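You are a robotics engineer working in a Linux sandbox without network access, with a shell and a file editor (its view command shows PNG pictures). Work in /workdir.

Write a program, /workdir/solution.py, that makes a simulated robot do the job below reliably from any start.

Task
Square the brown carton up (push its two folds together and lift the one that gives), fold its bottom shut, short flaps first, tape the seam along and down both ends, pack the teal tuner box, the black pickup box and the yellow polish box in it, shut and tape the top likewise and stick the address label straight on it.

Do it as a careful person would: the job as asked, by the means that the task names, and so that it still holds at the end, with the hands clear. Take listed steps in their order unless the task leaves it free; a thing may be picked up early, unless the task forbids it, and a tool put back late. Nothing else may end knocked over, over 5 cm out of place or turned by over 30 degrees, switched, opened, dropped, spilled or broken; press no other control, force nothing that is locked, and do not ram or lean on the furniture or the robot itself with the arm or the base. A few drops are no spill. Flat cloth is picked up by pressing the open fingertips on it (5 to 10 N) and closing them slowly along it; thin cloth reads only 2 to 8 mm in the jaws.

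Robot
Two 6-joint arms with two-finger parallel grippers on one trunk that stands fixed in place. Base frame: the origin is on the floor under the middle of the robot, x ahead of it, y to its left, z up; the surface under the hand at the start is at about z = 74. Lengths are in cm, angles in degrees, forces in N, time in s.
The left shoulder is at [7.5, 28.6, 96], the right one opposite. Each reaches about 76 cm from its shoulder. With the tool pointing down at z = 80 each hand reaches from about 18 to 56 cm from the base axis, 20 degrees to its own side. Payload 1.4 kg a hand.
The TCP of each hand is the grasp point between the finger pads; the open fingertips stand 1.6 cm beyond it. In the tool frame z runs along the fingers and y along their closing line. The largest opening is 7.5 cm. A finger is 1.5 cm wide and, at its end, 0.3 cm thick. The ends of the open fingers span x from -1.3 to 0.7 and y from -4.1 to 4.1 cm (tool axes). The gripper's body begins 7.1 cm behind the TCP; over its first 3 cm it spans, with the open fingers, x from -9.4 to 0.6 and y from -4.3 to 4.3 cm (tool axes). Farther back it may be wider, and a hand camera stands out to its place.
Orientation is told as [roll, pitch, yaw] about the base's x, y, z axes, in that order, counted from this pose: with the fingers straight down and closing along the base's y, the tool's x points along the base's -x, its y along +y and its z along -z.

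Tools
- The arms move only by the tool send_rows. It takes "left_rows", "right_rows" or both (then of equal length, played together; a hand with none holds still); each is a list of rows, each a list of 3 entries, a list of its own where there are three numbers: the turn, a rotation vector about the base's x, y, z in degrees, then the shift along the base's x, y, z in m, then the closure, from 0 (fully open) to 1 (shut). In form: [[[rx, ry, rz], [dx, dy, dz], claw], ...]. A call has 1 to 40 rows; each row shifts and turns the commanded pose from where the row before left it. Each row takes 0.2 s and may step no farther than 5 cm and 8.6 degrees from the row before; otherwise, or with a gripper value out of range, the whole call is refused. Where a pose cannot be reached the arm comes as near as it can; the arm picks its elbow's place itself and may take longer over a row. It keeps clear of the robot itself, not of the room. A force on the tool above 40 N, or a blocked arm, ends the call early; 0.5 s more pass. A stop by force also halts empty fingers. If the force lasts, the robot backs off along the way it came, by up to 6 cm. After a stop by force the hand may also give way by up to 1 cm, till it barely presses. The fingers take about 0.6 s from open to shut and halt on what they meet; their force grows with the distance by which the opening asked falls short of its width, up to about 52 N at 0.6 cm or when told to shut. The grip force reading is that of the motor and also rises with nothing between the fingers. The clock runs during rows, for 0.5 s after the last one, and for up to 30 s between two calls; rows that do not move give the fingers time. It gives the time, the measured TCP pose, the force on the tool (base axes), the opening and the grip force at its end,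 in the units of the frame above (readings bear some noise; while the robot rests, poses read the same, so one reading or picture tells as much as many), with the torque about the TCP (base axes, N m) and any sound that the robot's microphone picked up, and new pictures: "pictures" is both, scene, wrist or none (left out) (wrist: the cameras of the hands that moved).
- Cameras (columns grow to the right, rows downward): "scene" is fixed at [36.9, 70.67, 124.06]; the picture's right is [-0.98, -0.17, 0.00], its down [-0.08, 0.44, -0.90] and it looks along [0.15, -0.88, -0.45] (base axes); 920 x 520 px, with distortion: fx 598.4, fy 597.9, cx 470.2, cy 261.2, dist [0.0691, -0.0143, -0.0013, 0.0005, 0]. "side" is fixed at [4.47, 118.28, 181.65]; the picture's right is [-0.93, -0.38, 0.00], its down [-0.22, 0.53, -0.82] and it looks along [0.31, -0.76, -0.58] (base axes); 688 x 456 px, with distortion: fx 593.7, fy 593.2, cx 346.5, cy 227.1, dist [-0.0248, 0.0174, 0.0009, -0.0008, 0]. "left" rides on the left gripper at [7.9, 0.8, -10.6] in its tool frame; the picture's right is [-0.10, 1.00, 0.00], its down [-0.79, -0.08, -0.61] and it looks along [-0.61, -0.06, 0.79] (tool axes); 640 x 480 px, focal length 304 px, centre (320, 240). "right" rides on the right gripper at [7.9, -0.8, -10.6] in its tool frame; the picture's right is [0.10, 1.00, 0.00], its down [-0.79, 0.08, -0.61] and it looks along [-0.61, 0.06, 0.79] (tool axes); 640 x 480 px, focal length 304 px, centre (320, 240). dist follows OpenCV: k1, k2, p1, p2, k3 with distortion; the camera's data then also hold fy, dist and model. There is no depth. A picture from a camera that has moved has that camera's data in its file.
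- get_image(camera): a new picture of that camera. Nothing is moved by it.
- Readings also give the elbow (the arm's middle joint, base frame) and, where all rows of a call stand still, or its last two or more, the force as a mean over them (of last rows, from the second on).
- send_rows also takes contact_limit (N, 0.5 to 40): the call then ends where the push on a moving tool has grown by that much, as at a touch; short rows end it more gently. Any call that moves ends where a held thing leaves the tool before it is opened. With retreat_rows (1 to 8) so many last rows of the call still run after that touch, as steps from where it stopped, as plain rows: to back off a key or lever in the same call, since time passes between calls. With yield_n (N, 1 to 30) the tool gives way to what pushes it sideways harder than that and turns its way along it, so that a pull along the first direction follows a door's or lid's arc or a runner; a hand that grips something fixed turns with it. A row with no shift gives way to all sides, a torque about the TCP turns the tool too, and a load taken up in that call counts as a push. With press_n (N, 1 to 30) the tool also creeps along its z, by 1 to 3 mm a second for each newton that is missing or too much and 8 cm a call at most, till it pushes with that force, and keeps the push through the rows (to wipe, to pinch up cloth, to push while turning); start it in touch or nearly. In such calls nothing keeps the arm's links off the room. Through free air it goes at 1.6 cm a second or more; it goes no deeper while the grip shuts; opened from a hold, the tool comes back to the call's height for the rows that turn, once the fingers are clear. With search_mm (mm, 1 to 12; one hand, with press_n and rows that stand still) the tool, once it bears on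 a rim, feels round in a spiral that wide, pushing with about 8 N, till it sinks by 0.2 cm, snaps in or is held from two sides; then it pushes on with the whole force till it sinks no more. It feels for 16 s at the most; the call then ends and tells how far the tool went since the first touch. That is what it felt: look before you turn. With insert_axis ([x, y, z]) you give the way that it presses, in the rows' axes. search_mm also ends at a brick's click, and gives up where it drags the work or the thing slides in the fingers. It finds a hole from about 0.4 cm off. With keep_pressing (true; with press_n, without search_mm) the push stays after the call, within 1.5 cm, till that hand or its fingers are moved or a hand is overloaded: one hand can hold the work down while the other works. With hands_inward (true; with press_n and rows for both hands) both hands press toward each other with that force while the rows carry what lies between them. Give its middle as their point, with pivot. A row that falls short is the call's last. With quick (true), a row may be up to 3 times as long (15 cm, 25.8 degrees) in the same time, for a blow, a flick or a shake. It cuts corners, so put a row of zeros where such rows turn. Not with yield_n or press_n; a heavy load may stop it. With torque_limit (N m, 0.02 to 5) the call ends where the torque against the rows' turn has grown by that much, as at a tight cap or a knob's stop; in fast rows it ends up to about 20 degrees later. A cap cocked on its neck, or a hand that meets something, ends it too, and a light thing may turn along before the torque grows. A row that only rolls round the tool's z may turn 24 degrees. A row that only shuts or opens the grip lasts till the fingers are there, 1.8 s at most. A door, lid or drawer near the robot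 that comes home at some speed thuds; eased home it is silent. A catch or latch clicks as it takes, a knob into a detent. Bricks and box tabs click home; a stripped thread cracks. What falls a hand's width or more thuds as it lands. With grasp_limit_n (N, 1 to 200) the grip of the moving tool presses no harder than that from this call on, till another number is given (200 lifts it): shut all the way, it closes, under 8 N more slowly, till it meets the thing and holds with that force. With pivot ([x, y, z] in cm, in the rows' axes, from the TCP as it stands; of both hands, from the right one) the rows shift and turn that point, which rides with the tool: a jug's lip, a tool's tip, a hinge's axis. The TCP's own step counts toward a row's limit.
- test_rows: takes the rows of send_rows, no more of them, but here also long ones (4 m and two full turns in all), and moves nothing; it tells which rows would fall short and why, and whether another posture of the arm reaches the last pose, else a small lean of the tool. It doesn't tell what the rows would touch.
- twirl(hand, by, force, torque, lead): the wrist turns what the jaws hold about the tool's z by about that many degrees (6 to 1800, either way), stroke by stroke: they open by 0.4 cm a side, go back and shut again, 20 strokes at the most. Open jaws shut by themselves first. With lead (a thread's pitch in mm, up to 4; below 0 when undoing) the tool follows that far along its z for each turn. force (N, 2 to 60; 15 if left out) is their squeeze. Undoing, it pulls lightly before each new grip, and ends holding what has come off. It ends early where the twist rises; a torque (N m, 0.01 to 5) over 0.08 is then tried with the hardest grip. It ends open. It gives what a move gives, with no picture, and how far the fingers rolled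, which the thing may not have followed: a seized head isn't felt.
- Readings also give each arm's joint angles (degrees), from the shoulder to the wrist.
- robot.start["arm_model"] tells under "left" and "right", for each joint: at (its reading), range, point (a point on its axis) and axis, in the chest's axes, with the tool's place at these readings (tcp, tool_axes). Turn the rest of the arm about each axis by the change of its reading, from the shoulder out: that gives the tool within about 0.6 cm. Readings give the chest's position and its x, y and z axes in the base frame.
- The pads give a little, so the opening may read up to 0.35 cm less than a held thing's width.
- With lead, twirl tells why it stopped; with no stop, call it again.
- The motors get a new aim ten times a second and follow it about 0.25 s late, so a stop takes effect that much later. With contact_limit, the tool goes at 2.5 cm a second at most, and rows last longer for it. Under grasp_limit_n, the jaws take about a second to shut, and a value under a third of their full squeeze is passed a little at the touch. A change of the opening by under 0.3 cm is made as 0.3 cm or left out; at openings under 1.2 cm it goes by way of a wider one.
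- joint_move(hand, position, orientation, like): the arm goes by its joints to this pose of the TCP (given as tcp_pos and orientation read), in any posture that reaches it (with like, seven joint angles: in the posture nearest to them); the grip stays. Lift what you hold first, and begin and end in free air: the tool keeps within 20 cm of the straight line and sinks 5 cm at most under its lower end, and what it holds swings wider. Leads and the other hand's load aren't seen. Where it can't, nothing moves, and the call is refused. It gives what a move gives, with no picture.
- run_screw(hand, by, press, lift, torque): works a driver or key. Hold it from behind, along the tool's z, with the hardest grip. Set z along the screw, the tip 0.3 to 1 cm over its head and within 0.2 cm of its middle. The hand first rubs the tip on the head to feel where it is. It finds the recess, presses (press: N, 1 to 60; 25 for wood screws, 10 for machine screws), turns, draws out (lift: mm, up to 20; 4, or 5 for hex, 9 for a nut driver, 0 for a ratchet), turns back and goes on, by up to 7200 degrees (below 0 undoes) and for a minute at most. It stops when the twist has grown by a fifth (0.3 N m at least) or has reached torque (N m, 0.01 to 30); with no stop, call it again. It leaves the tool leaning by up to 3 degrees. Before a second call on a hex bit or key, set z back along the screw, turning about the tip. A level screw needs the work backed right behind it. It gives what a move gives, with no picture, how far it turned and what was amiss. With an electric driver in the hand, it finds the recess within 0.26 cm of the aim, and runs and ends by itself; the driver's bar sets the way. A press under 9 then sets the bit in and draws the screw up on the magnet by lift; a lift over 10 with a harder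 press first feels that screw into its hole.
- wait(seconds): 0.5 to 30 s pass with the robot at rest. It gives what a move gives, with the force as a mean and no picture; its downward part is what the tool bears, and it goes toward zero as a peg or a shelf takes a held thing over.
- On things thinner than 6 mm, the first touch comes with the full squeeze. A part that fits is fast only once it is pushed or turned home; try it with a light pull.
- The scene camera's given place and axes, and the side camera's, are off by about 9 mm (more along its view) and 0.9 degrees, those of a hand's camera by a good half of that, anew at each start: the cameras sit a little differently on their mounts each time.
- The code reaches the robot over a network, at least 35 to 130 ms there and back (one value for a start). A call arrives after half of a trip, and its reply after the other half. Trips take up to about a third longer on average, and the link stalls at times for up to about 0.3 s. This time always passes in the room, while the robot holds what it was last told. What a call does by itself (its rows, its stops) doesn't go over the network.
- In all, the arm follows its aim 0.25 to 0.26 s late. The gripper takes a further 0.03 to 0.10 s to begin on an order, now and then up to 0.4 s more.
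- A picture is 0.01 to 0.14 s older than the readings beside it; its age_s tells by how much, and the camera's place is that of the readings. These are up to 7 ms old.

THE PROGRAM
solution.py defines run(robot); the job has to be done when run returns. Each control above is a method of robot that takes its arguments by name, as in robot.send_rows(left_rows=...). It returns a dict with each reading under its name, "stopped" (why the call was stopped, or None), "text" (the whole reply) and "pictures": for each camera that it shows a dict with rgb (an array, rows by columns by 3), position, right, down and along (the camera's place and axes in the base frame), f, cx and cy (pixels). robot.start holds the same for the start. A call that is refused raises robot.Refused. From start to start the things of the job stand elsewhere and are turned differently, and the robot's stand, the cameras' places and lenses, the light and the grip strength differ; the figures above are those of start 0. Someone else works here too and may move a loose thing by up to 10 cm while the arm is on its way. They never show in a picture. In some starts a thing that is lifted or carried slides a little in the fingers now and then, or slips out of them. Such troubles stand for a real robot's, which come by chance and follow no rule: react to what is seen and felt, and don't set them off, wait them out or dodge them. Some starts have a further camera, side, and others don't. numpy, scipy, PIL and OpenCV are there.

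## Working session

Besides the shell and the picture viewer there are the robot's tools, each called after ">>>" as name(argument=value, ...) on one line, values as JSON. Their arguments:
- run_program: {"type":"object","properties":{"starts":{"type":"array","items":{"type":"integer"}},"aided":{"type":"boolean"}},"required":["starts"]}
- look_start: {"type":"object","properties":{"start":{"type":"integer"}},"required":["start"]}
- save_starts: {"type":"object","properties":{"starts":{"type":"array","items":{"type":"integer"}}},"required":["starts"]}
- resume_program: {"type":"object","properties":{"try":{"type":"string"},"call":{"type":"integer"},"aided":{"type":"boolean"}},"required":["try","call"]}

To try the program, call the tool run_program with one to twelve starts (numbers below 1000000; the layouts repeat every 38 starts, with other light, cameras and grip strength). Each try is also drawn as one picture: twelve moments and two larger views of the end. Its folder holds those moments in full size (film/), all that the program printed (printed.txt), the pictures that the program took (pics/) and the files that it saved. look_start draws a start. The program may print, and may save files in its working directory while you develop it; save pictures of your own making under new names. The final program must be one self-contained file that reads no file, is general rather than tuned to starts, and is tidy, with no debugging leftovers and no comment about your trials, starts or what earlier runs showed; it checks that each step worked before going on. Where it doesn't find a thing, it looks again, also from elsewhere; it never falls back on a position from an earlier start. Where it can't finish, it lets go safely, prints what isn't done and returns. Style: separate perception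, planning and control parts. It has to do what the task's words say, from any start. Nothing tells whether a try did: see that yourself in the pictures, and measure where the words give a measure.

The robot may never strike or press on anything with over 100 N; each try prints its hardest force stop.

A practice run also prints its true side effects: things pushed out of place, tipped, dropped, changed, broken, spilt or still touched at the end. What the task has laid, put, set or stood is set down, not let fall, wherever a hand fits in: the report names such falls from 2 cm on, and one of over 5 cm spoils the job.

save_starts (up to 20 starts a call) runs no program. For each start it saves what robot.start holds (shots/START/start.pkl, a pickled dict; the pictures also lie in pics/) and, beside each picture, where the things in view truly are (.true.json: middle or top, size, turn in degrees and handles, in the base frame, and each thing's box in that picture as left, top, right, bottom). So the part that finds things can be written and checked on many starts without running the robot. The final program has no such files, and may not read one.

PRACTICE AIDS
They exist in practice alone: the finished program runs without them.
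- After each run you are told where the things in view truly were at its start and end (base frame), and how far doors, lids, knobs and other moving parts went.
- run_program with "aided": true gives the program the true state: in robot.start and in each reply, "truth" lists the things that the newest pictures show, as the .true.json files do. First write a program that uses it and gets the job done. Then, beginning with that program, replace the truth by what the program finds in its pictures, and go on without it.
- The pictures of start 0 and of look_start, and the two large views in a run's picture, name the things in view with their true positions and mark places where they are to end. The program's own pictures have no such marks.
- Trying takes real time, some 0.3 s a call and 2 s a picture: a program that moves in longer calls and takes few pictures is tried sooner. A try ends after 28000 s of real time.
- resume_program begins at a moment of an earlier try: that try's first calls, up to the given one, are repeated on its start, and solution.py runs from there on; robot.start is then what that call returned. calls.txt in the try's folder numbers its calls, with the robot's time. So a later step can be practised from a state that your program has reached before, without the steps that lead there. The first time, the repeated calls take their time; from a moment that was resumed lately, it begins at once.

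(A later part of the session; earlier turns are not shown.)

>>> run_program(starts=[152,153,154,155,156,157,158,159,160,161])

```text
start 152: the program ran to its end; ended at 856 s after 422 calls; force stops 0; side effects: none; picture: runs/103_start152/film.png
truly, at the start (base frame, cm): brown carton middle [43.0, 9.0, 74.2], turned -83.0 degrees; teal tuner box middle [52.1, -35.2, 76.0], turned -167.0 degrees; brown carton inside top [38.6, 8.5, 82.3], turned -83.0 degrees; black pickup box middle [39.8, -26.8, 75.7], turned 102.0 degrees; yellow polish box middle [53.7, -25.2, 75.7], turned -172.0 degrees; address label middle [72.7, -29.9, 81.5], turned -108.0 degrees; brown carton left bottom flap middle [33.9, 10.9, 74.8], turned to 0.0 degrees (shut 90.0, open 0.0); brown carton front bottom flap middle [33.9, 7.9, 74.2], turned to 0.0 degrees (shut 90.0, open 0.0); brown carton left wall middle [42.6, 12.0, 74.8], turned to 2.0 degrees (shut 90.0, open 0.0); brown carton right bottom flap middle [36.7, -10.9, 74.5], turned to -0.0 degrees (shut 90.0, open 0.0); brown carton back bottom flap middle [36.0, -8.0, 75.1], turned to 0.0 degrees (shut 90.0, open 0.0); brown carton right wall middle [45.4, -9.8, 74.5], turned to 2.0 degrees (shut 90.0, open 0.0); brown carton left top flap middle [51.3, 13.1, 74.8], turned to 0.0 degrees (shut 90.0, open 0.0); brown carton front top flap middle [52.0, 10.2, 74.2], turned to 0.0 degrees (shut 90.0, open 0.0); brown carton back wall middle [45.0, -6.8, 75.1], turned to 178.0 degrees (shut 90.0, open 0.0); brown carton back top flap middle [54.1, -5.7, 75.1], turned to 0.0 degrees (shut 90.0, open 0.0)
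truly, at the end (base frame, cm): brown carton middle [48.0, -7.6, 79.2], turned -145.0 degrees; teal tuner box middle [43.8, 4.6, 76.7], turned -150.0 degrees; brown carton inside top [43.3, -0.9, 74.8], turned -145.0 degrees; black pickup box middle [48.2, -2.7, 76.4], turned 34.0 degrees; yellow polish box middle [48.6, -1.4, 79.9], turned -145.0 degrees; address label middle [41.8, 2.0, 84.5], turned -56.0 degrees; brown carton right top flap middle [37.4, -5.0, 83.9], turned to 89.9 degrees (shut 90.0, open 0.0); brown carton right wall middle [34.1, -7.3, 79.2], turned to 89.4 degrees (shut 90.0, open 0.0); grey bar magnet middle [42.5, 48.5, 74.4], turned -90.0 degrees; brown carton back wall middle [38.5, 5.8, 79.2], turned to 90.6 degrees (shut 90.0, open 0.0); brown carton back top flap middle [40.8, 2.4, 84.3], turned to 90.1 degrees (shut 90.0, open 0.0); red tape gun middle [54.6, 32.3, 76.9], turned -3.0 degrees; brown carton front top flap middle [45.7, -4.2, 84.3], turned to 90.2 degrees (shut 90.0, open 0.0); grey bar magnet middle [47.5, 48.5, 74.4], turned -90.0 degrees; brown carton left top flap middle [49.1, 3.1, 83.9], turned to 89.9 degrees (shut 90.0, open 0.0); wound coil middle [54.0, 48.0, 74.7], turned -90.0 degrees
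truly, parts that move: brown carton left bottom flap turns from 90 (shut) to 0 (open) degrees: 0 at the start, 0 to 93.9 on the way, 89.7 at the end; brown carton front bottom flap turns from 90 (shut) to 0 (open) degrees: 0 at the start, -1.4 to 90.3 on the way, 90 at the end; brown carton left wall turns from 90 (shut) to 0 (open) degrees: 2 at the start, 2 to 135.1 on the way, 89.4 at the end; brown carton right bottom flap turns from 90 (shut) to 0 (open) degrees: -0 at the start, -0.1 to 104.3 on the way, 89.9 at the end; brown carton back bottom flap turns from 90 (shut) to 0 (open) degrees: 0 at the start, -2.1 to 90.3 on the way, 90 at the end; brown carton right wall turns from 90 (shut) to 0 (open) degrees: 2 at the start, 2 to 135.1 on the way, 89.4 at the end; brown carton left top flap turns from 90 (shut) to 0 (open) degrees: 0 at the start, 0 to 93.6 on the way, 89.9 at the end; brown carton front top flap turns from 90 (shut) to 0 (open) degrees: 0 at the start, 0 to 90.3 on the way, 90.2 at the end
The carton is packed, taped and labelled.

start 153: the program ran to its end; ended at 795 s after 383 calls; force stops 0; side effects: none; picture: runs/103_start153/film.png
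truly, at the start (base frame, cm): brown carton middle [39.7, -1.7, 74.2], turned -67.0 degrees; teal tuner box middle [42.8, -36.3, 76.0], turned -71.0 degrees; brown carton inside top [35.6, -3.5, 82.3], turned -67.0 degrees; black pickup box middle [30.3, -32.9, 75.7], turned -91.0 degrees; yellow polish box middle [30.7, -45.0, 75.7], turned 21.0 degrees; address label middle [54.8, -39.2, 81.5], turned -70.0 degrees; brown carton left bottom flap middle [30.5, -2.4, 74.8], turned to 0.0 degrees (shut 90.0, open 0.0); brown carton front bottom flap middle [31.3, -5.3, 74.2], turned to 0.0 degrees (shut 90.0, open 0.0); brown carton left wall middle [38.6, 1.0, 74.8], turned to 2.0 degrees (shut 90.0, open 0.0); brown carton back bottom flap middle [37.5, -20.0, 75.1], turned to 0.0 degrees (shut 90.0, open 0.0); brown carton left top flap middle [46.6, 4.4, 74.8], turned to 0.0 degrees (shut 90.0, open 0.0); brown carton back wall middle [45.9, -16.5, 75.1], turned to 178.0 degrees (shut 90.0, open 0.0); brown carton front top flap middle [48.2, 1.8, 74.2], turned to 0.0 degrees (shut 90.0, open 0.0); brown carton back top flap middle [54.4, -12.9, 75.1], turned to 0.0 degrees (shut 90.0, open 0.0); label feeder middle [57.2, -38.3, 77.7], turned -70.0 degrees; brown carton right top flap middle [55.2, -15.9, 74.5], turned to -0.0 degrees (shut 90.0, open 0.0)
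truly, at the end (base frame, cm): brown carton middle [47.9, -7.4, 79.2], turned -144.0 degrees; teal tuner box middle [44.9, 5.2, 76.7], turned 31.0 degrees; brown carton inside top [43.0, -0.8, 74.8], turned -144.0 degrees; black pickup box middle [48.5, -2.5, 76.4], turned -144.0 degrees; yellow polish box middle [47.9, -2.1, 79.9], turned 36.0 degrees; address label middle [40.8, 1.7, 84.5], turned -54.0 degrees; grey bar magnet middle [32.5, 38.5, 74.4], turned -90.0 degrees; grey bar magnet middle [37.5, 38.5, 74.4], turned -90.0 degrees; red tape gun middle [42.2, 22.3, 76.9], turned 11.0 degrees; wound coil middle [44.0, 38.0, 74.7], turned -90.0 degrees; brown carton right top flap middle [37.2, -5.0, 83.9], turned to 89.9 degrees (shut 90.0, open 0.0); brown carton right wall middle [34.0, -7.4, 79.2], turned to 89.5 degrees (shut 90.0, open 0.0); wound coil middle [50.0, 38.0, 74.7], turned -90.0 degrees; brown carton back wall middle [38.1, 5.8, 79.2], turned to 90.5 degrees (shut 90.0, open 0.0); brown carton back top flap middle [40.5, 2.5, 84.3], turned to 90.1 degrees (shut 90.0, open 0.0); brown carton front top flap middle [45.5, -4.1, 84.3], turned to 90.2 degrees (shut 90.0, open 0.0)
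truly, parts that move: brown carton left bottom flap turns from 90 (shut) to 0 (open) degrees: 0 at the start, 0 to 94.5 on the way, 89.7 at the end; brown carton front bottom flap turns from 90 (shut) to 0 (open) degrees: 0 at the start, -1.4 to 90.3 on the way, 90 at the end; brown carton left wall turns from 90 (shut) to 0 (open) degrees: 2 at the start, 2 to 135.1 on the way, 89.5 at the end; brown carton back bottom flap turns from 90 (shut) to 0 (open) degrees: 0 at the start, -2.1 to 90.3 on the way, 90 at the end; brown carton left top flap turns from 90 (shut) to 0 (open) degrees: 0 at the start, 0 to 93.8 on the way, 89.9 at the end; brown carton back wall turns from 90 (shut) to 0 (open) degrees: 178 at the start, 45 to 178 on the way, 90.5 at the end; brown carton front top flap turns from 90 (shut) to 0 (open) degrees: 0 at the start, -0.1 to 90.3 on the way, 90.2 at the end; brown carton back top flap turns from 90 (shut) to 0 (open) degrees: 0 at the start, -2.8 to 90.3 on the way, 90.1 at the end
The carton is packed, taped and labelled.

start 154: the program ran to its end; ended at 802 s after 387 calls; force stops 0; side effects: none; picture: runs/103_start154/film.png
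truly, at the start (base frame, cm): brown carton middle [44.7, 11.1, 74.2], turned -72.0 degrees; teal tuner box middle [53.8, -23.6, 76.0], turned 1.0 degrees; brown carton inside top [40.4, 9.7, 82.3], turned -72.0 degrees; black pickup box middle [32.4, -31.9, 75.7], turned 95.0 degrees; yellow polish box middle [50.9, -33.5, 75.7], turned 101.0 degrees; address label middle [69.5, -28.2, 81.5], turned -77.0 degrees; brown carton front bottom flap middle [36.0, 8.3, 74.2], turned to 0.0 degrees (shut 90.0, open 0.0); brown carton left bottom flap middle [35.4, 11.3, 74.8], turned to 0.0 degrees (shut 90.0, open 0.0); brown carton back bottom flap middle [40.8, -6.9, 75.1], turned to 0.0 degrees (shut 90.0, open 0.0); brown carton left wall middle [43.8, 14.0, 74.8], turned to 2.0 degrees (shut 90.0, open 0.0); brown carton back wall middle [49.5, -4.2, 75.1], turned to 178.0 degrees (shut 90.0, open 0.0); brown carton left top flap middle [52.1, 16.6, 74.8], turned to 0.0 degrees (shut 90.0, open 0.0); brown carton front top flap middle [53.4, 13.8, 74.2], turned to 0.0 degrees (shut 90.0, open 0.0); brown carton back top flap middle [58.2, -1.4, 75.1], turned to 0.0 degrees (shut 90.0, open 0.0)
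truly, at the end (base frame, cm): brown carton middle [47.8, -6.8, 79.2], turned -147.0 degrees; teal tuner box middle [44.6, 5.3, 76.7], turned 32.0 degrees; brown carton inside top [43.3, 0.1, 74.8], turned -147.0 degrees; black pickup box middle [48.5, -2.5, 76.4], turned -146.0 degrees; address label middle [41.0, 2.4, 84.5], turned -55.0 degrees; grey bar magnet middle [37.5, 48.5, 74.4], turned -90.0 degrees; brown carton right top flap middle [37.3, -3.9, 83.9], turned to 89.9 degrees (shut 90.0, open 0.0); brown carton right wall middle [33.9, -6.1, 79.2], turned to 89.4 degrees (shut 90.0, open 0.0); brown carton back top flap middle [40.9, 3.4, 84.3], turned to 90.1 degrees (shut 90.0, open 0.0); brown carton back wall middle [38.7, 6.8, 79.2], turned to 90.6 degrees (shut 90.0, open 0.0); grey bar magnet middle [42.5, 48.5, 74.4], turned -90.0 degrees; red tape gun middle [52.9, 33.5, 76.9], turned 5.0 degrees; brown carton front top flap middle [45.6, -3.4, 84.3], turned to 90.2 degrees (shut 90.0, open 0.0); wound coil middle [49.0, 48.0, 74.7], turned -90.0 degrees; brown carton left top flap middle [49.2, 3.9, 83.9], turned to 89.9 degrees (shut 90.0, open 0.0); wound coil middle [55.0, 48.0, 74.7], turned -90.0 degrees
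truly, parts that move: brown carton front bottom flap turns from 90 (shut) to 0 (open) degrees: 0 at the start, -1.5 to 90.3 on the way, 90 at the end; brown carton left bottom flap turns from 90 (shut) to 0 (open) degrees: 0 at the start, 0 to 93.9 on the way, 89.7 at the end; brown carton back bottom flap turns from 90 (shut) to 0 (open) degrees: 0 at the start, -2.1 to 90.3 on the way, 90 at the end; brown carton left wall turns from 90 (shut) to 0 (open) degrees: 2 at the start, 2 to 135.1 on the way, 89.4 at the end; brown carton back wall turns from 90 (shut) to 0 (open) degrees: 178 at the start, 45 to 178 on the way, 90.6 at the end; brown carton left top flap turns from 90 (shut) to 0 (open) degrees: 0 at the start, 0 to 95.9 on the way, 89.9 at the end; brown carton front top flap turns from 90 (shut) to 0 (open) degrees: 0 at the start, -0.2 to 90.3 on the way, 90.2 at the end; brown carton back top flap turns from 90 (shut) to 0 (open) degrees: 0 at the start, -2.5 to 90.3 on the way, 90.1 at the end
The carton is packed, taped and labelled.

start 155: the program ran to its end; ended at 760 s after 368 calls; force stops 0; side effects: none; picture: runs/103_start155/film.png
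truly, at the start (base frame, cm): brown carton middle [54.1, 8.7, 74.2], turned -106.0 degrees; teal tuner box middle [48.1, -24.9, 76.0], turned -80.0 degrees; brown carton inside top [49.8, 9.9, 82.3], turned -106.0 degrees; black pickup box middle [39.2, -25.2, 75.7], turned -81.0 degrees; yellow polish box middle [40.2, -35.7, 75.7], turned -173.0 degrees; address label middle [59.9, -34.5, 81.5], turned -70.0 degrees; brown carton back bottom flap middle [40.8, -4.1, 75.1], turned to 0.0 degrees (shut 90.0, open 0.0); brown carton right bottom flap middle [40.3, -7.1, 74.5], turned to -0.0 degrees (shut 90.0, open 0.0); brown carton front bottom flap middle [45.3, 11.3, 74.2], turned to 0.0 degrees (shut 90.0, open 0.0); brown carton right wall middle [48.7, -9.6, 74.5], turned to 2.0 degrees (shut 90.0, open 0.0); brown carton left bottom flap middle [46.5, 14.0, 74.8], turned to 0.0 degrees (shut 90.0, open 0.0); brown carton back wall middle [49.5, -6.7, 75.1], turned to 178.0 degrees (shut 90.0, open 0.0); brown carton right top flap middle [57.1, -12.0, 74.5], turned to -0.0 degrees (shut 90.0, open 0.0); brown carton back top flap middle [58.3, -9.3, 75.1], turned to 0.0 degrees (shut 90.0, open 0.0); brown carton left wall middle [54.9, 11.6, 74.8], turned to 2.0 degrees (shut 90.0, open 0.0); label feeder middle [62.4, -33.6, 77.7], turned -70.0 degrees
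truly, at the end (base frame, cm): brown carton middle [48.4, -7.8, 79.2], turned -143.0 degrees; teal tuner box middle [44.6, 4.0, 76.7], turned -146.0 degrees; brown carton inside top [43.5, -1.3, 74.8], turned -143.0 degrees; black pickup box middle [48.3, -3.4, 76.4], turned -143.0 degrees; yellow polish box middle [48.1, -2.1, 80.0], turned -141.0 degrees; address label middle [45.5, -3.9, 84.5], turned -53.0 degrees; brown carton right top flap middle [37.7, -5.6, 83.9], turned to 89.9 degrees (shut 90.0, open 0.0); brown carton right wall middle [34.5, -8.0, 79.2], turned to 89.5 degrees (shut 90.0, open 0.0); grey bar magnet middle [42.5, 48.5, 74.4], turned -90.0 degrees; brown carton front top flap middle [46.0, -4.6, 84.3], turned to 90.2 degrees (shut 90.0, open 0.0); brown carton back wall middle [38.5, 5.2, 79.2], turned to 90.5 degrees (shut 90.0, open 0.0); brown carton back top flap middle [40.9, 1.9, 84.3], turned to 90.1 degrees (shut 90.0, open 0.0); red tape gun middle [53.6, 34.3, 76.9], turned 0.0 degrees; grey bar magnet middle [47.5, 48.5, 74.4], turned -90.0 degrees; brown carton left top flap middle [49.2, 2.9, 83.9], turned to 89.9 degrees (shut 90.0, open 0.0); wound coil middle [54.0, 48.0, 74.7], turned -90.0 degrees
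truly, parts that move: brown carton back bottom flap turns from 90 (shut) to 0 (open) degrees: 0 at the start, -2.1 to 90.3 on the way, 90 at the end; brown carton right bottom flap turns from 90 (shut) to 0 (open) degrees: -0 at the start, -0 to 105.5 on the way, 89.7 at the end; brown carton front bottom flap turns from 90 (shut) to 0 (open) degrees: 0 at the start, -1.5 to 90.3 on the way, 90 at the end; brown carton right wall turns from 90 (shut) to 0 (open) degrees: 2 at the start, 2 to 135.1 on the way, 89.5 at the end; brown carton left bottom flap turns from 90 (shut) to 0 (open) degrees: 0 at the start, 0 to 92.6 on the way, 89.7 at the end; brown carton back wall turns from 90 (shut) to 0 (open) degrees: 178 at the start, 45 to 178 on the way, 90.5 at the end; brown carton right top flap turns from 90 (shut) to 0 (open) degrees: -0 at the start, -0.9 to 98.7 on the way, 89.9 at the end; brown carton back top flap turns from 90 (shut) to 0 (open) degrees: 0 at the start, -2.8 to 90.3 on the way, 90.1 at the end
The carton is packed, taped and labelled.

start 156: the program ran to its end; ended at 786 s after 379 calls; force stops 0; side effects: none; picture: runs/103_start156/film.png
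truly, at the start (base frame, cm): brown carton middle [52.5, 2.0, 74.2], turned -107.0 degrees; teal tuner box middle [44.4, -28.5, 76.0], turned 5.0 degrees; brown carton inside top [48.2, 3.3, 82.3], turned -107.0 degrees; black pickup box middle [34.1, -28.5, 75.7], turned -87.0 degrees; yellow polish box middle [50.8, -39.8, 75.7], turned -103.0 degrees; address label middle [63.6, -35.1, 81.5], turned -68.0 degrees; brown carton right bottom flap middle [38.6, -13.6, 74.5], turned to -0.0 degrees (shut 90.0, open 0.0); brown carton front bottom flap middle [43.8, 4.6, 74.2], turned to 0.0 degrees (shut 90.0, open 0.0); brown carton left bottom flap middle [45.0, 7.4, 74.8], turned to 0.0 degrees (shut 90.0, open 0.0); brown carton back bottom flap middle [39.1, -10.6, 75.1], turned to 0.0 degrees (shut 90.0, open 0.0); brown carton right wall middle [46.9, -16.2, 74.5], turned to 2.0 degrees (shut 90.0, open 0.0); brown carton back wall middle [47.8, -13.3, 75.1], turned to 178.0 degrees (shut 90.0, open 0.0); brown carton left wall middle [53.4, 4.8, 74.8], turned to 2.0 degrees (shut 90.0, open 0.0); brown carton back top flap middle [56.5, -16.0, 75.1], turned to 0.0 degrees (shut 90.0, open 0.0); red tape gun middle [47.5, 28.0, 76.9], turned -1.0 degrees; brown carton left top flap middle [61.8, 2.3, 74.8], turned to 0.0 degrees (shut 90.0, open 0.0)
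truly, at the end (base frame, cm): brown carton middle [48.0, -7.6, 79.2], turned -143.0 degrees; teal tuner box middle [44.1, 5.0, 76.7], turned 33.0 degrees; brown carton inside top [43.1, -1.0, 74.8], turned -143.0 degrees; black pickup box middle [47.8, -2.6, 76.4], turned -144.0 degrees; yellow polish box middle [48.1, -1.3, 79.9], turned 36.0 degrees; address label middle [41.0, 1.8, 84.5], turned -53.0 degrees; grey bar magnet middle [37.5, 43.5, 74.4], turned -90.0 degrees; red tape gun middle [47.3, 27.9, 76.9], turned -1.0 degrees; grey bar magnet middle [42.5, 43.5, 74.4], turned -90.0 degrees; brown carton right top flap middle [37.4, -5.3, 83.9], turned to 89.9 degrees (shut 90.0, open 0.0); brown carton right wall middle [34.1, -7.7, 79.2], turned to 89.6 degrees (shut 90.0, open 0.0); wound coil middle [49.0, 43.0, 74.7], turned -90.0 degrees; brown carton back wall middle [38.2, 5.5, 79.2], turned to 90.4 degrees (shut 90.0, open 0.0); brown carton front top flap middle [45.6, -4.3, 84.3], turned to 90.2 degrees (shut 90.0, open 0.0); brown carton back top flap middle [40.6, 2.2, 84.3], turned to 90.1 degrees (shut 90.0, open 0.0); wound coil middle [55.0, 43.0, 74.7], turned -90.0 degrees
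truly, parts that move: brown carton right bottom flap turns from 90 (shut) to 0 (open) degrees: -0 at the start, -0.2 to 100.6 on the way, 89.7 at the end; brown carton front bottom flap turns from 90 (shut) to 0 (open) degrees: 0 at the start, -1.5 to 90.3 on the way, 90 at the end; brown carton left bottom flap turns from 90 (shut) to 0 (open) degrees: 0 at the start, 0 to 94 on the way, 89.7 at the end; brown carton back bottom flap turns from 90 (shut) to 0 (open) degrees: 0 at the start, -2.1 to 90.3 on the way, 90 at the end; brown carton right wall turns from 90 (shut) to 0 (open) degrees: 2 at the start, 2 to 135.1 on the way, 89.6 at the end; brown carton back wall turns from 90 (shut) to 0 (open) degrees: 178 at the start, 45 to 178 on the way, 90.4 at the end; brown carton left wall turns from 90 (shut) to 0 (open) degrees: 2 at the start, 2 to 135.1 on the way, 89.6 at the end; brown carton back top flap turns from 90 (shut) to 0 (open) degrees: 0 at the start, -3.5 to 90.3 on the way, 90.1 at the end
The carton is packed, taped and labelled.

start 157: the program ran to its end; ended at 879 s after 407 calls; force stops 0; side effects: none; picture: runs/103_start157/film.png
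truly, at the start (base frame, cm): brown carton middle [39.5, 6.4, 74.2], turned -96.0 degrees; teal tuner box middle [51.8, -32.3, 76.0], turned 102.0 degrees; brown carton inside top [35.1, 6.9, 82.3], turned -96.0 degrees; black pickup box middle [36.3, -28.4, 75.7], turned -53.0 degrees; yellow polish box middle [36.8, -40.1, 75.7], turned -12.0 degrees; address label middle [61.2, -36.8, 81.5], turned -90.0 degrees; brown carton front bottom flap middle [30.4, 7.4, 74.2], turned to 0.0 degrees (shut 90.0, open 0.0); brown carton left bottom flap middle [31.1, 10.3, 74.8], turned to 0.0 degrees (shut 90.0, open 0.0); brown carton back bottom flap middle [28.8, -8.5, 75.1], turned to 0.0 degrees (shut 90.0, open 0.0); brown carton left wall middle [39.8, 9.4, 74.8], turned to 2.0 degrees (shut 90.0, open 0.0); brown carton right bottom flap middle [28.9, -11.6, 74.5], turned to -0.0 degrees (shut 90.0, open 0.0); brown carton back wall middle [37.9, -9.5, 75.1], turned to 178.0 degrees (shut 90.0, open 0.0); brown carton right wall middle [37.6, -12.5, 74.5], turned to 2.0 degrees (shut 90.0, open 0.0); brown carton right top flap middle [46.3, -13.4, 74.5], turned to -0.0 degrees (shut 90.0, open 0.0); brown carton left top flap middle [48.5, 8.5, 74.8], turned to 0.0 degrees (shut 90.0, open 0.0); brown carton front top flap middle [48.6, 5.5, 74.2], turned to 0.0 degrees (shut 90.0, open 0.0)
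truly, at the end (base frame, cm): brown carton middle [47.9, -7.9, 79.2], turned -144.0 degrees; teal tuner box middle [41.9, 2.6, 76.7], turned 33.0 degrees; brown carton inside top [43.1, -1.3, 74.8], turned -144.0 degrees; address label middle [41.4, 1.1, 84.5], turned -55.0 degrees; red tape gun middle [42.5, 28.4, 76.9], turned -3.0 degrees; grey bar magnet middle [32.5, 43.5, 74.4], turned -90.0 degrees; grey bar magnet middle [37.5, 43.5, 74.4], turned -90.0 degrees; brown carton right top flap middle [37.3, -5.5, 83.9], turned to 89.9 degrees (shut 90.0, open 0.0); wound coil middle [44.0, 43.0, 74.7], turned -90.0 degrees; brown carton right wall middle [34.0, -7.9, 79.2], turned to 89.3 degrees (shut 90.0, open 0.0); brown carton back top flap middle [40.5, 1.9, 84.3], turned to 90.1 degrees (shut 90.0, open 0.0); brown carton back wall middle [38.1, 5.2, 79.2], turned to 90.7 degrees (shut 90.0, open 0.0); brown carton front top flap middle [45.5, -4.6, 84.3], turned to 90.2 degrees (shut 90.0, open 0.0); wound coil middle [50.0, 43.0, 74.7], turned -90.0 degrees; brown carton left top flap middle [48.8, 2.9, 83.9], turned to 89.9 degrees (shut 90.0, open 0.0); green pickup base middle [31.3, 59.5, 76.2], turned -90.0 degrees
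truly, parts that move: brown carton front bottom flap turns from 90 (shut) to 0 (open) degrees: 0 at the start, -1.5 to 90.3 on the way, 90 at the end; brown carton left bottom flap turns from 90 (shut) to 0 (open) degrees: 0 at the start, 0 to 92.9 on the way, 89.7 at the end; brown carton back bottom flap turns from 90 (shut) to 0 (open) degrees: 0 at the start, -2.1 to 90.3 on the way, 90 at the end; brown carton left wall turns from 90 (shut) to 0 (open) degrees: 2 at the start, 2 to 135.1 on the way, 89.3 at the end; brown carton right bottom flap turns from 90 (shut) to 0 (open) degrees: -0 at the start, -0 to 102.4 on the way, 89.9 at the end; brown carton back wall turns from 90 (shut) to 0 (open) degrees: 178 at the start, 45 to 178 on the way, 90.7 at the end; brown carton right wall turns from 90 (shut) to 0 (open) degrees: 2 at the start, 2 to 135.1 on the way, 89.3 at the end; brown carton right top flap turns from 90 (shut) to 0 (open) degrees: -0 at the start, -1.3 to 98.4 on the way, 89.9 at the end
The carton is packed, taped and labelled.

start 158: the program ran to its end; ended at 775 s after 365 calls; force stops 0; side effects: none; picture: runs/103_start158/film.png
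truly, at the start (base frame, cm): brown carton middle [45.8, 9.6, 74.2], turned -83.0 degrees; teal tuner box middle [44.3, -23.6, 76.0], turned -79.0 degrees; brown carton inside top [41.3, 9.0, 82.3], turned -83.0 degrees; black pickup box middle [35.3, -26.2, 75.7], turned 91.0 degrees; yellow polish box middle [56.2, -25.9, 75.7], turned 113.0 degrees; address label middle [69.1, -29.3, 81.5], turned -78.0 degrees; brown carton left bottom flap middle [36.7, 11.5, 74.8], turned to 0.0 degrees (shut 90.0, open 0.0); brown carton front bottom flap middle [36.7, 8.5, 74.2], turned to 0.0 degrees (shut 90.0, open 0.0); brown carton left wall middle [45.4, 12.5, 74.8], turned to 2.0 degrees (shut 90.0, open 0.0); brown carton back bottom flap middle [38.5, -7.4, 75.1], turned to 0.0 degrees (shut 90.0, open 0.0); brown carton right bottom flap middle [39.3, -10.3, 74.5], turned to -0.0 degrees (shut 90.0, open 0.0); brown carton back wall middle [47.6, -6.3, 75.1], turned to 178.0 degrees (shut 90.0, open 0.0); brown carton left top flap middle [54.1, 13.5, 74.8], turned to 0.0 degrees (shut 90.0, open 0.0); brown carton front top flap middle [54.8, 10.6, 74.2], turned to 0.0 degrees (shut 90.0, open 0.0); brown carton back top flap middle [56.7, -5.3, 75.1], turned to 0.0 degrees (shut 90.0, open 0.0); red tape gun middle [49.6, 30.9, 76.9], turned 2.0 degrees
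truly, at the end (base frame, cm): brown carton middle [48.2, -7.2, 79.2], turned -143.0 degrees; teal tuner box middle [44.2, 4.9, 76.7], turned -145.0 degrees; brown carton inside top [43.2, -0.8, 74.8], turned -143.0 degrees; black pickup box middle [48.2, -2.5, 76.4], turned 37.0 degrees; yellow polish box middle [48.4, -1.0, 79.9], turned -142.0 degrees; address label middle [40.7, 1.5, 84.5], turned -53.0 degrees; grey bar magnet middle [37.5, 48.5, 74.4], turned -90.0 degrees; brown carton right top flap middle [37.5, -5.1, 83.9], turned to 89.9 degrees (shut 90.0, open 0.0); red tape gun middle [49.8, 30.7, 76.9], turned 2.0 degrees; brown carton right wall middle [34.2, -7.6, 79.2], turned to 89.4 degrees (shut 90.0, open 0.0); grey bar magnet middle [42.5, 48.5, 74.4], turned -90.0 degrees; brown carton back wall middle [38.1, 5.7, 79.2], turned to 90.6 degrees (shut 90.0, open 0.0); brown carton back top flap middle [40.6, 2.4, 84.3], turned to 90.1 degrees (shut 90.0, open 0.0); brown carton front top flap middle [45.7, -4.0, 84.3], turned to 90.2 degrees (shut 90.0, open 0.0); wound coil middle [49.0, 48.0, 74.7], turned -90.0 degrees; brown carton left top flap middle [48.8, 3.5, 83.9], turned to 89.9 degrees (shut 90.0, open 0.0)
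truly, parts that move: brown carton left bottom flap turns from 90 (shut) to 0 (open) degrees: 0 at the start, 0 to 93.7 on the way, 89.7 at the end; brown carton front bottom flap turns from 90 (shut) to 0 (open) degrees: 0 at the start, -1.5 to 90.3 on the way, 90 at the end; brown carton left wall turns from 90 (shut) to 0 (open) degrees: 2 at the start, 2 to 135.1 on the way, 89.4 at the end; brown carton back bottom flap turns from 90 (shut) to 0 (open) degrees: 0 at the start, -2.1 to 90.3 on the way, 90 at the end; brown carton right bottom flap turns from 90 (shut) to 0 (open) degrees: -0 at the start, -0 to 100 on the way, 89.7 at the end; brown carton back wall turns from 90 (shut) to 0 (open) degrees: 178 at the start, 45 to 178 on the way, 90.6 at the end; brown carton left top flap turns from 90 (shut) to 0 (open) degrees: 0 at the start, 0 to 94.4 on the way, 89.9 at the end; brown carton front top flap turns from 90 (shut) to 0 (open) degrees: 0 at the start, 0 to 90.3 on the way, 90.2 at the end
The carton is packed, taped and labelled.

start 159: the program ran to its end; ended at 832 s after 403 calls; force stops 0; side effects: none; picture: runs/103_start159/film.png
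truly, at the start (base frame, cm): brown carton middle [46.5, 0.5, 74.2], turned -90.0 degrees; teal tuner box middle [48.5, -44.8, 76.0], turned -158.0 degrees; brown carton inside top [42.0, 0.5, 82.3], turned -90.0 degrees; black pickup box middle [34.5, -37.0, 75.7], turned -90.0 degrees; yellow polish box middle [51.9, -32.3, 75.7], turned 82.0 degrees; address label middle [63.5, -38.0, 81.5], turned -90.0 degrees; brown carton left bottom flap middle [37.8, 3.5, 74.8], turned to 0.0 degrees (shut 90.0, open 0.0); brown carton front bottom flap middle [37.4, 0.5, 74.2], turned to 0.0 degrees (shut 90.0, open 0.0); brown carton back bottom flap middle [37.4, -15.5, 75.1], turned to 0.0 degrees (shut 90.0, open 0.0); brown carton left wall middle [46.5, 3.5, 74.8], turned to 2.0 degrees (shut 90.0, open 0.0); brown carton right bottom flap middle [37.8, -18.5, 74.5], turned to -0.0 degrees (shut 90.0, open 0.0); brown carton back wall middle [46.5, -15.5, 75.1], turned to 178.0 degrees (shut 90.0, open 0.0); brown carton left top flap middle [55.2, 3.5, 74.8], turned to 0.0 degrees (shut 90.0, open 0.0); brown carton front top flap middle [55.6, 0.5, 74.2], turned to 0.0 degrees (shut 90.0, open 0.0); red tape gun middle [48.9, 22.2, 76.9], turned 5.0 degrees; brown carton back top flap middle [55.6, -15.5, 75.1], turned to 0.0 degrees (shut 90.0, open 0.0)
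truly, at the end (base frame, cm): brown carton middle [47.8, -7.6, 79.2], turned -143.0 degrees; teal tuner box middle [43.7, 4.2, 76.7], turned -144.0 degrees; brown carton inside top [42.9, -1.1, 74.8], turned -143.0 degrees; black pickup box middle [48.0, -2.6, 76.4], turned -142.0 degrees; yellow polish box middle [48.5, -1.4, 79.9], turned -142.0 degrees; address label middle [40.9, 1.4, 84.5], turned -54.0 degrees; grey bar magnet middle [37.5, 38.5, 74.4], turned -90.0 degrees; grey bar magnet middle [42.5, 38.5, 74.4], turned -90.0 degrees; brown carton right top flap middle [37.1, -5.3, 83.9], turned to 89.9 degrees (shut 90.0, open 0.0); brown carton right wall middle [33.9, -7.8, 79.2], turned to 89.7 degrees (shut 90.0, open 0.0); wound coil middle [49.0, 38.0, 74.7], turned -90.0 degrees; red tape gun middle [48.9, 22.2, 76.9], turned 6.0 degrees; brown carton back wall middle [37.9, 5.5, 79.2], turned to 90.3 degrees (shut 90.0, open 0.0); brown carton back top flap middle [40.3, 2.2, 84.3], turned to 90.1 degrees (shut 90.0, open 0.0); brown carton front top flap middle [45.3, -4.3, 84.3], turned to 90.2 degrees (shut 90.0, open 0.0); wound coil middle [55.0, 38.0, 74.7], turned -90.0 degrees
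truly, parts that move: brown carton left bottom flap turns from 90 (shut) to 0 (open) degrees: 0 at the start, 0 to 93.6 on the way, 89.7 at the end; brown carton front bottom flap turns from 90 (shut) to 0 (open) degrees: 0 at the start, -1.5 to 90.3 on the way, 90 at the end; brown carton back bottom flap turns from 90 (shut) to 0 (open) degrees: 0 at the start, -2.1 to 90.3 on the way, 90 at the end; brown carton left wall turns from 90 (shut) to 0 (open) degrees: 2 at the start, 2 to 135.1 on the way, 89.7 at the end; brown carton right bottom flap turns from 90 (shut) to 0 (open) degrees: -0 at the start, -0.6 to 99.7 on the way, 89.9 at the end; brown carton back wall turns from 90 (shut) to 0 (open) degrees: 178 at the start, 45 to 178 on the way, 90.3 at the end; brown carton left top flap turns from 90 (shut) to 0 (open) degrees: 0 at the start, 0 to 94.3 on the way, 89.9 at the end; brown carton front top flap turns from 90 (shut) to 0 (open) degrees: 0 at the start, -1.3 to 90.3 on the way, 90.2 at the end
The carton is packed, taped and labelled.

start 160: the program ran to its end; ended at 834 s after 404 calls; force stops 0; side effects: none; picture: runs/103_start160/film.png
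truly, at the start (base frame, cm): brown carton middle [49.7, -3.9, 74.2], turned -108.0 degrees; teal tuner box middle [37.9, -33.4, 76.0], turned -3.0 degrees; brown carton inside top [45.5, -2.6, 82.3], turned -108.0 degrees; black pickup box middle [27.1, -44.4, 75.7], turned 103.0 degrees; yellow polish box middle [38.7, -45.1, 75.7], turned 85.0 degrees; address label middle [58.9, -41.1, 81.5], turned -77.0 degrees; brown carton front bottom flap middle [41.1, -1.1, 74.2], turned to 0.0 degrees (shut 90.0, open 0.0); brown carton left bottom flap middle [42.4, 1.6, 74.8], turned to 0.0 degrees (shut 90.0, open 0.0); brown carton right bottom flap middle [35.5, -19.3, 74.5], turned to -0.0 degrees (shut 90.0, open 0.0); brown carton back bottom flap middle [36.1, -16.3, 75.1], turned to 0.0 degrees (shut 90.0, open 0.0); brown carton right wall middle [43.8, -22.0, 74.5], turned to 2.0 degrees (shut 90.0, open 0.0); brown carton back wall middle [44.8, -19.1, 75.1], turned to 178.0 degrees (shut 90.0, open 0.0); brown carton left wall middle [50.7, -1.1, 74.8], turned to 2.0 degrees (shut 90.0, open 0.0); red tape gun middle [44.4, 21.1, 76.9], turned 3.0 degrees; brown carton back top flap middle [53.5, -22.0, 75.1], turned to 0.0 degrees (shut 90.0, open 0.0); brown carton left top flap middle [59.0, -3.8, 74.8], turned to 0.0 degrees (shut 90.0, open 0.0)
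truly, at the end (base frame, cm): brown carton middle [45.9, -5.3, 79.2], turned -141.0 degrees; teal tuner box middle [41.5, 6.5, 76.7], turned 37.0 degrees; brown carton inside top [40.8, 1.0, 74.8], turned -141.0 degrees; black pickup box middle [45.9, -0.5, 76.4], turned -141.0 degrees; yellow polish box middle [46.0, 0.7, 79.9], turned -141.0 degrees; address label middle [38.6, 3.3, 84.5], turned -51.0 degrees; grey bar magnet middle [32.5, 38.5, 74.4], turned -90.0 degrees; grey bar magnet middle [37.5, 38.5, 74.4], turned -90.0 degrees; wound coil middle [44.0, 38.0, 74.7], turned -90.0 degrees; red tape gun middle [44.3, 21.3, 76.9], turned 3.0 degrees; brown carton right top flap middle [35.2, -3.5, 83.9], turned to 89.9 degrees (shut 90.0, open 0.0); brown carton back top flap middle [38.1, 4.1, 84.3], turned to 90.1 degrees (shut 90.0, open 0.0); brown carton back wall middle [35.5, 7.3, 79.2], turned to 90.6 degrees (shut 90.0, open 0.0); brown carton right wall middle [32.0, -6.0, 79.2], turned to 89.4 degrees (shut 90.0, open 0.0); wound coil middle [50.0, 38.0, 74.7], turned -90.0 degrees; brown carton left top flap middle [46.3, 5.4, 83.9], turned to 89.9 degrees (shut 90.0, open 0.0)
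truly, parts that move: brown carton front bottom flap turns from 90 (shut) to 0 (open) degrees: 0 at the start, -1.5 to 90.3 on the way, 90 at the end; brown carton left bottom flap turns from 90 (shut) to 0 (open) degrees: 0 at the start, 0 to 93.1 on the way, 89.7 at the end; brown carton right bottom flap turns from 90 (shut) to 0 (open) degrees: -0 at the start, -0 to 100.1 on the way, 89.9 at the end; brown carton back bottom flap turns from 90 (shut) to 0 (open) degrees: 0 at the start, -2.1 to 90.3 on the way, 90 at the end; brown carton right wall turns from 90 (shut) to 0 (open) degrees: 2 at the start, 2 to 135.1 on the way, 89.4 at the end; brown carton back wall turns from 90 (shut) to 0 (open) degrees: 178 at the start, 45 to 178 on the way, 90.6 at the end; brown carton left wall turns from 90 (shut) to 0 (open) degrees: 2 at the start, 2 to 135.1 on the way, 89.4 at the end; brown carton back top flap turns from 90 (shut) to 0 (open) degrees: 0 at the start, -3.2 to 90.3 on the way, 90.1 at the end
The carton is packed, taped and labelled.

start 161: the program ran to its end; ended at 831 s after 409 calls; force stops 0; side effects: none; picture: runs/103_start161/film.png
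truly, at the start (base frame, cm): brown carton middle [40.3, -1.3, 74.2], turned -98.0 degrees; teal tuner box middle [37.2, -44.7, 76.0], turned -99.0 degrees; brown carton inside top [35.9, -0.8, 82.3], turned -98.0 degrees; black pickup box middle [27.2, -35.0, 75.7], turned -87.0 degrees; yellow polish box middle [52.9, -37.2, 75.7], turned -84.0 degrees; address label middle [60.6, -37.1, 81.5], turned -86.0 degrees; brown carton left bottom flap middle [32.0, 2.8, 74.8], turned to 0.0 degrees (shut 90.0, open 0.0); brown carton front bottom flap middle [31.2, -0.1, 74.2], turned to 0.0 degrees (shut 90.0, open 0.0); brown carton left wall middle [40.7, 1.6, 74.8], turned to 2.0 degrees (shut 90.0, open 0.0); brown carton back bottom flap middle [29.1, -16.0, 75.1], turned to 0.0 degrees (shut 90.0, open 0.0); brown carton right bottom flap middle [29.1, -19.0, 74.5], turned to -0.0 degrees (shut 90.0, open 0.0); brown carton back wall middle [38.2, -17.2, 75.1], turned to 178.0 degrees (shut 90.0, open 0.0); brown carton right wall middle [37.8, -20.2, 74.5], turned to 2.0 degrees (shut 90.0, open 0.0); brown carton left top flap middle [49.4, 0.5, 74.8], turned to 0.0 degrees (shut 90.0, open 0.0); brown carton right top flap middle [46.4, -21.3, 74.5], turned to -0.0 degrees (shut 90.0, open 0.0); brown carton front top flap middle [49.3, -2.6, 74.2], turned to 0.0 degrees (shut 90.0, open 0.0)
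truly, at the end (base frame, cm): brown carton middle [48.0, -7.3, 79.2], turned -144.0 degrees; teal tuner box middle [44.1, 4.5, 76.7], turned 34.0 degrees; brown carton inside top [43.2, -0.7, 74.8], turned -144.0 degrees; black pickup box middle [49.1, -2.3, 76.4], turned 36.0 degrees; yellow polish box middle [48.4, -1.3, 79.9], turned 36.0 degrees; address label middle [40.7, 1.7, 84.5], turned -55.0 degrees; grey bar magnet middle [32.5, 38.5, 74.4], turned -90.0 degrees; grey bar magnet middle [37.5, 38.5, 74.4], turned -90.0 degrees; wound coil middle [44.0, 38.0, 74.7], turned -90.0 degrees; red tape gun middle [44.1, 22.6, 76.9], turned 8.0 degrees; brown carton right top flap middle [37.3, -4.9, 83.9], turned to 89.9 degrees (shut 90.0, open 0.0); brown carton right wall middle [34.0, -7.3, 79.2], turned to 89.1 degrees (shut 90.0, open 0.0); wound coil middle [50.0, 38.0, 74.7], turned -90.0 degrees; green pickup base middle [31.3, 54.5, 76.2], turned -90.0 degrees; brown carton back wall middle [38.2, 5.8, 79.2], turned to 90.9 degrees (shut 90.0, open 0.0); brown carton back top flap middle [40.6, 2.5, 84.3], turned to 90.2 degrees (shut 90.0, open 0.0)
truly, parts that move: brown carton left bottom flap turns from 90 (shut) to 0 (open) degrees: 0 at the start, 0 to 93.9 on the way, 89.7 at the end; brown carton front bottom flap turns from 90 (shut) to 0 (open) degrees: 0 at the start, -1.4 to 90.3 on the way, 90 at the end; brown carton left wall turns from 90 (shut) to 0 (open) degrees: 2 at the start, 2 to 135.1 on the way, 89.1 at the end; brown carton back bottom flap turns from 90 (shut) to 0 (open) degrees: 0 at the start, -2.2 to 90.3 on the way, 90 at the end; brown carton right bottom flap turns from 90 (shut) to 0 (open) degrees: -0 at the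 start, -0 to 101.6 on the way, 89.7 at the end; brown carton back wall turns from 90 (shut) to 0 (open) degrees: 178 at the start, 45 to 178 on the way, 90.9 at the end; brown carton right wall turns from 90 (shut) to 0 (open) degrees: 2 at the start, 2 to 135.1 on the way, 89.1 at the end; brown carton left top flap turns from 90 (shut) to 0 (open) degrees: 0 at the start, 0 to 94.7 on the way, 89.9 at the end
The carton is packed, taped and labelled.
```

```bash
cd /workdir; cmp solution.py bak/solution103.py && echo same; ls runs/103_start154 runs/103_start154/film; ls runs/103_start154/pics | wc -l; for d in runs/103_start*; do echo $d; cat $d/printed.txt; done
```

```text
same
runs/103_start154:
calls.txt
film
film.png
pics
printed.txt
solution.py

runs/103_start154/film:
00_0s.png
01_37s.png
02_61s.png
03_112s.png
04_140s.png
05_199s.png
06_248s.png
07_352s.png
08_438s.png
09_610s.png
10_716s.png
11_802s.png
150
runs/103_start152
The carton is packed, taped and labelled.
runs/103_start153
The carton is packed, taped and labelled.
runs/103_start154
The carton is packed, taped and labelled.
runs/103_start155
The carton is packed, taped and labelled.
runs/103_start156
The carton is packed, taped and labelled.
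runs/103_start157
The carton is packed, taped and labelled.
runs/103_start158
The carton is packed, taped and labelled.
runs/103_start159
The carton is packed, taped and labelled.
runs/103_start160
The carton is packed, taped and labelled.
runs/103_start161
The carton is packed, taped and labelled.
```

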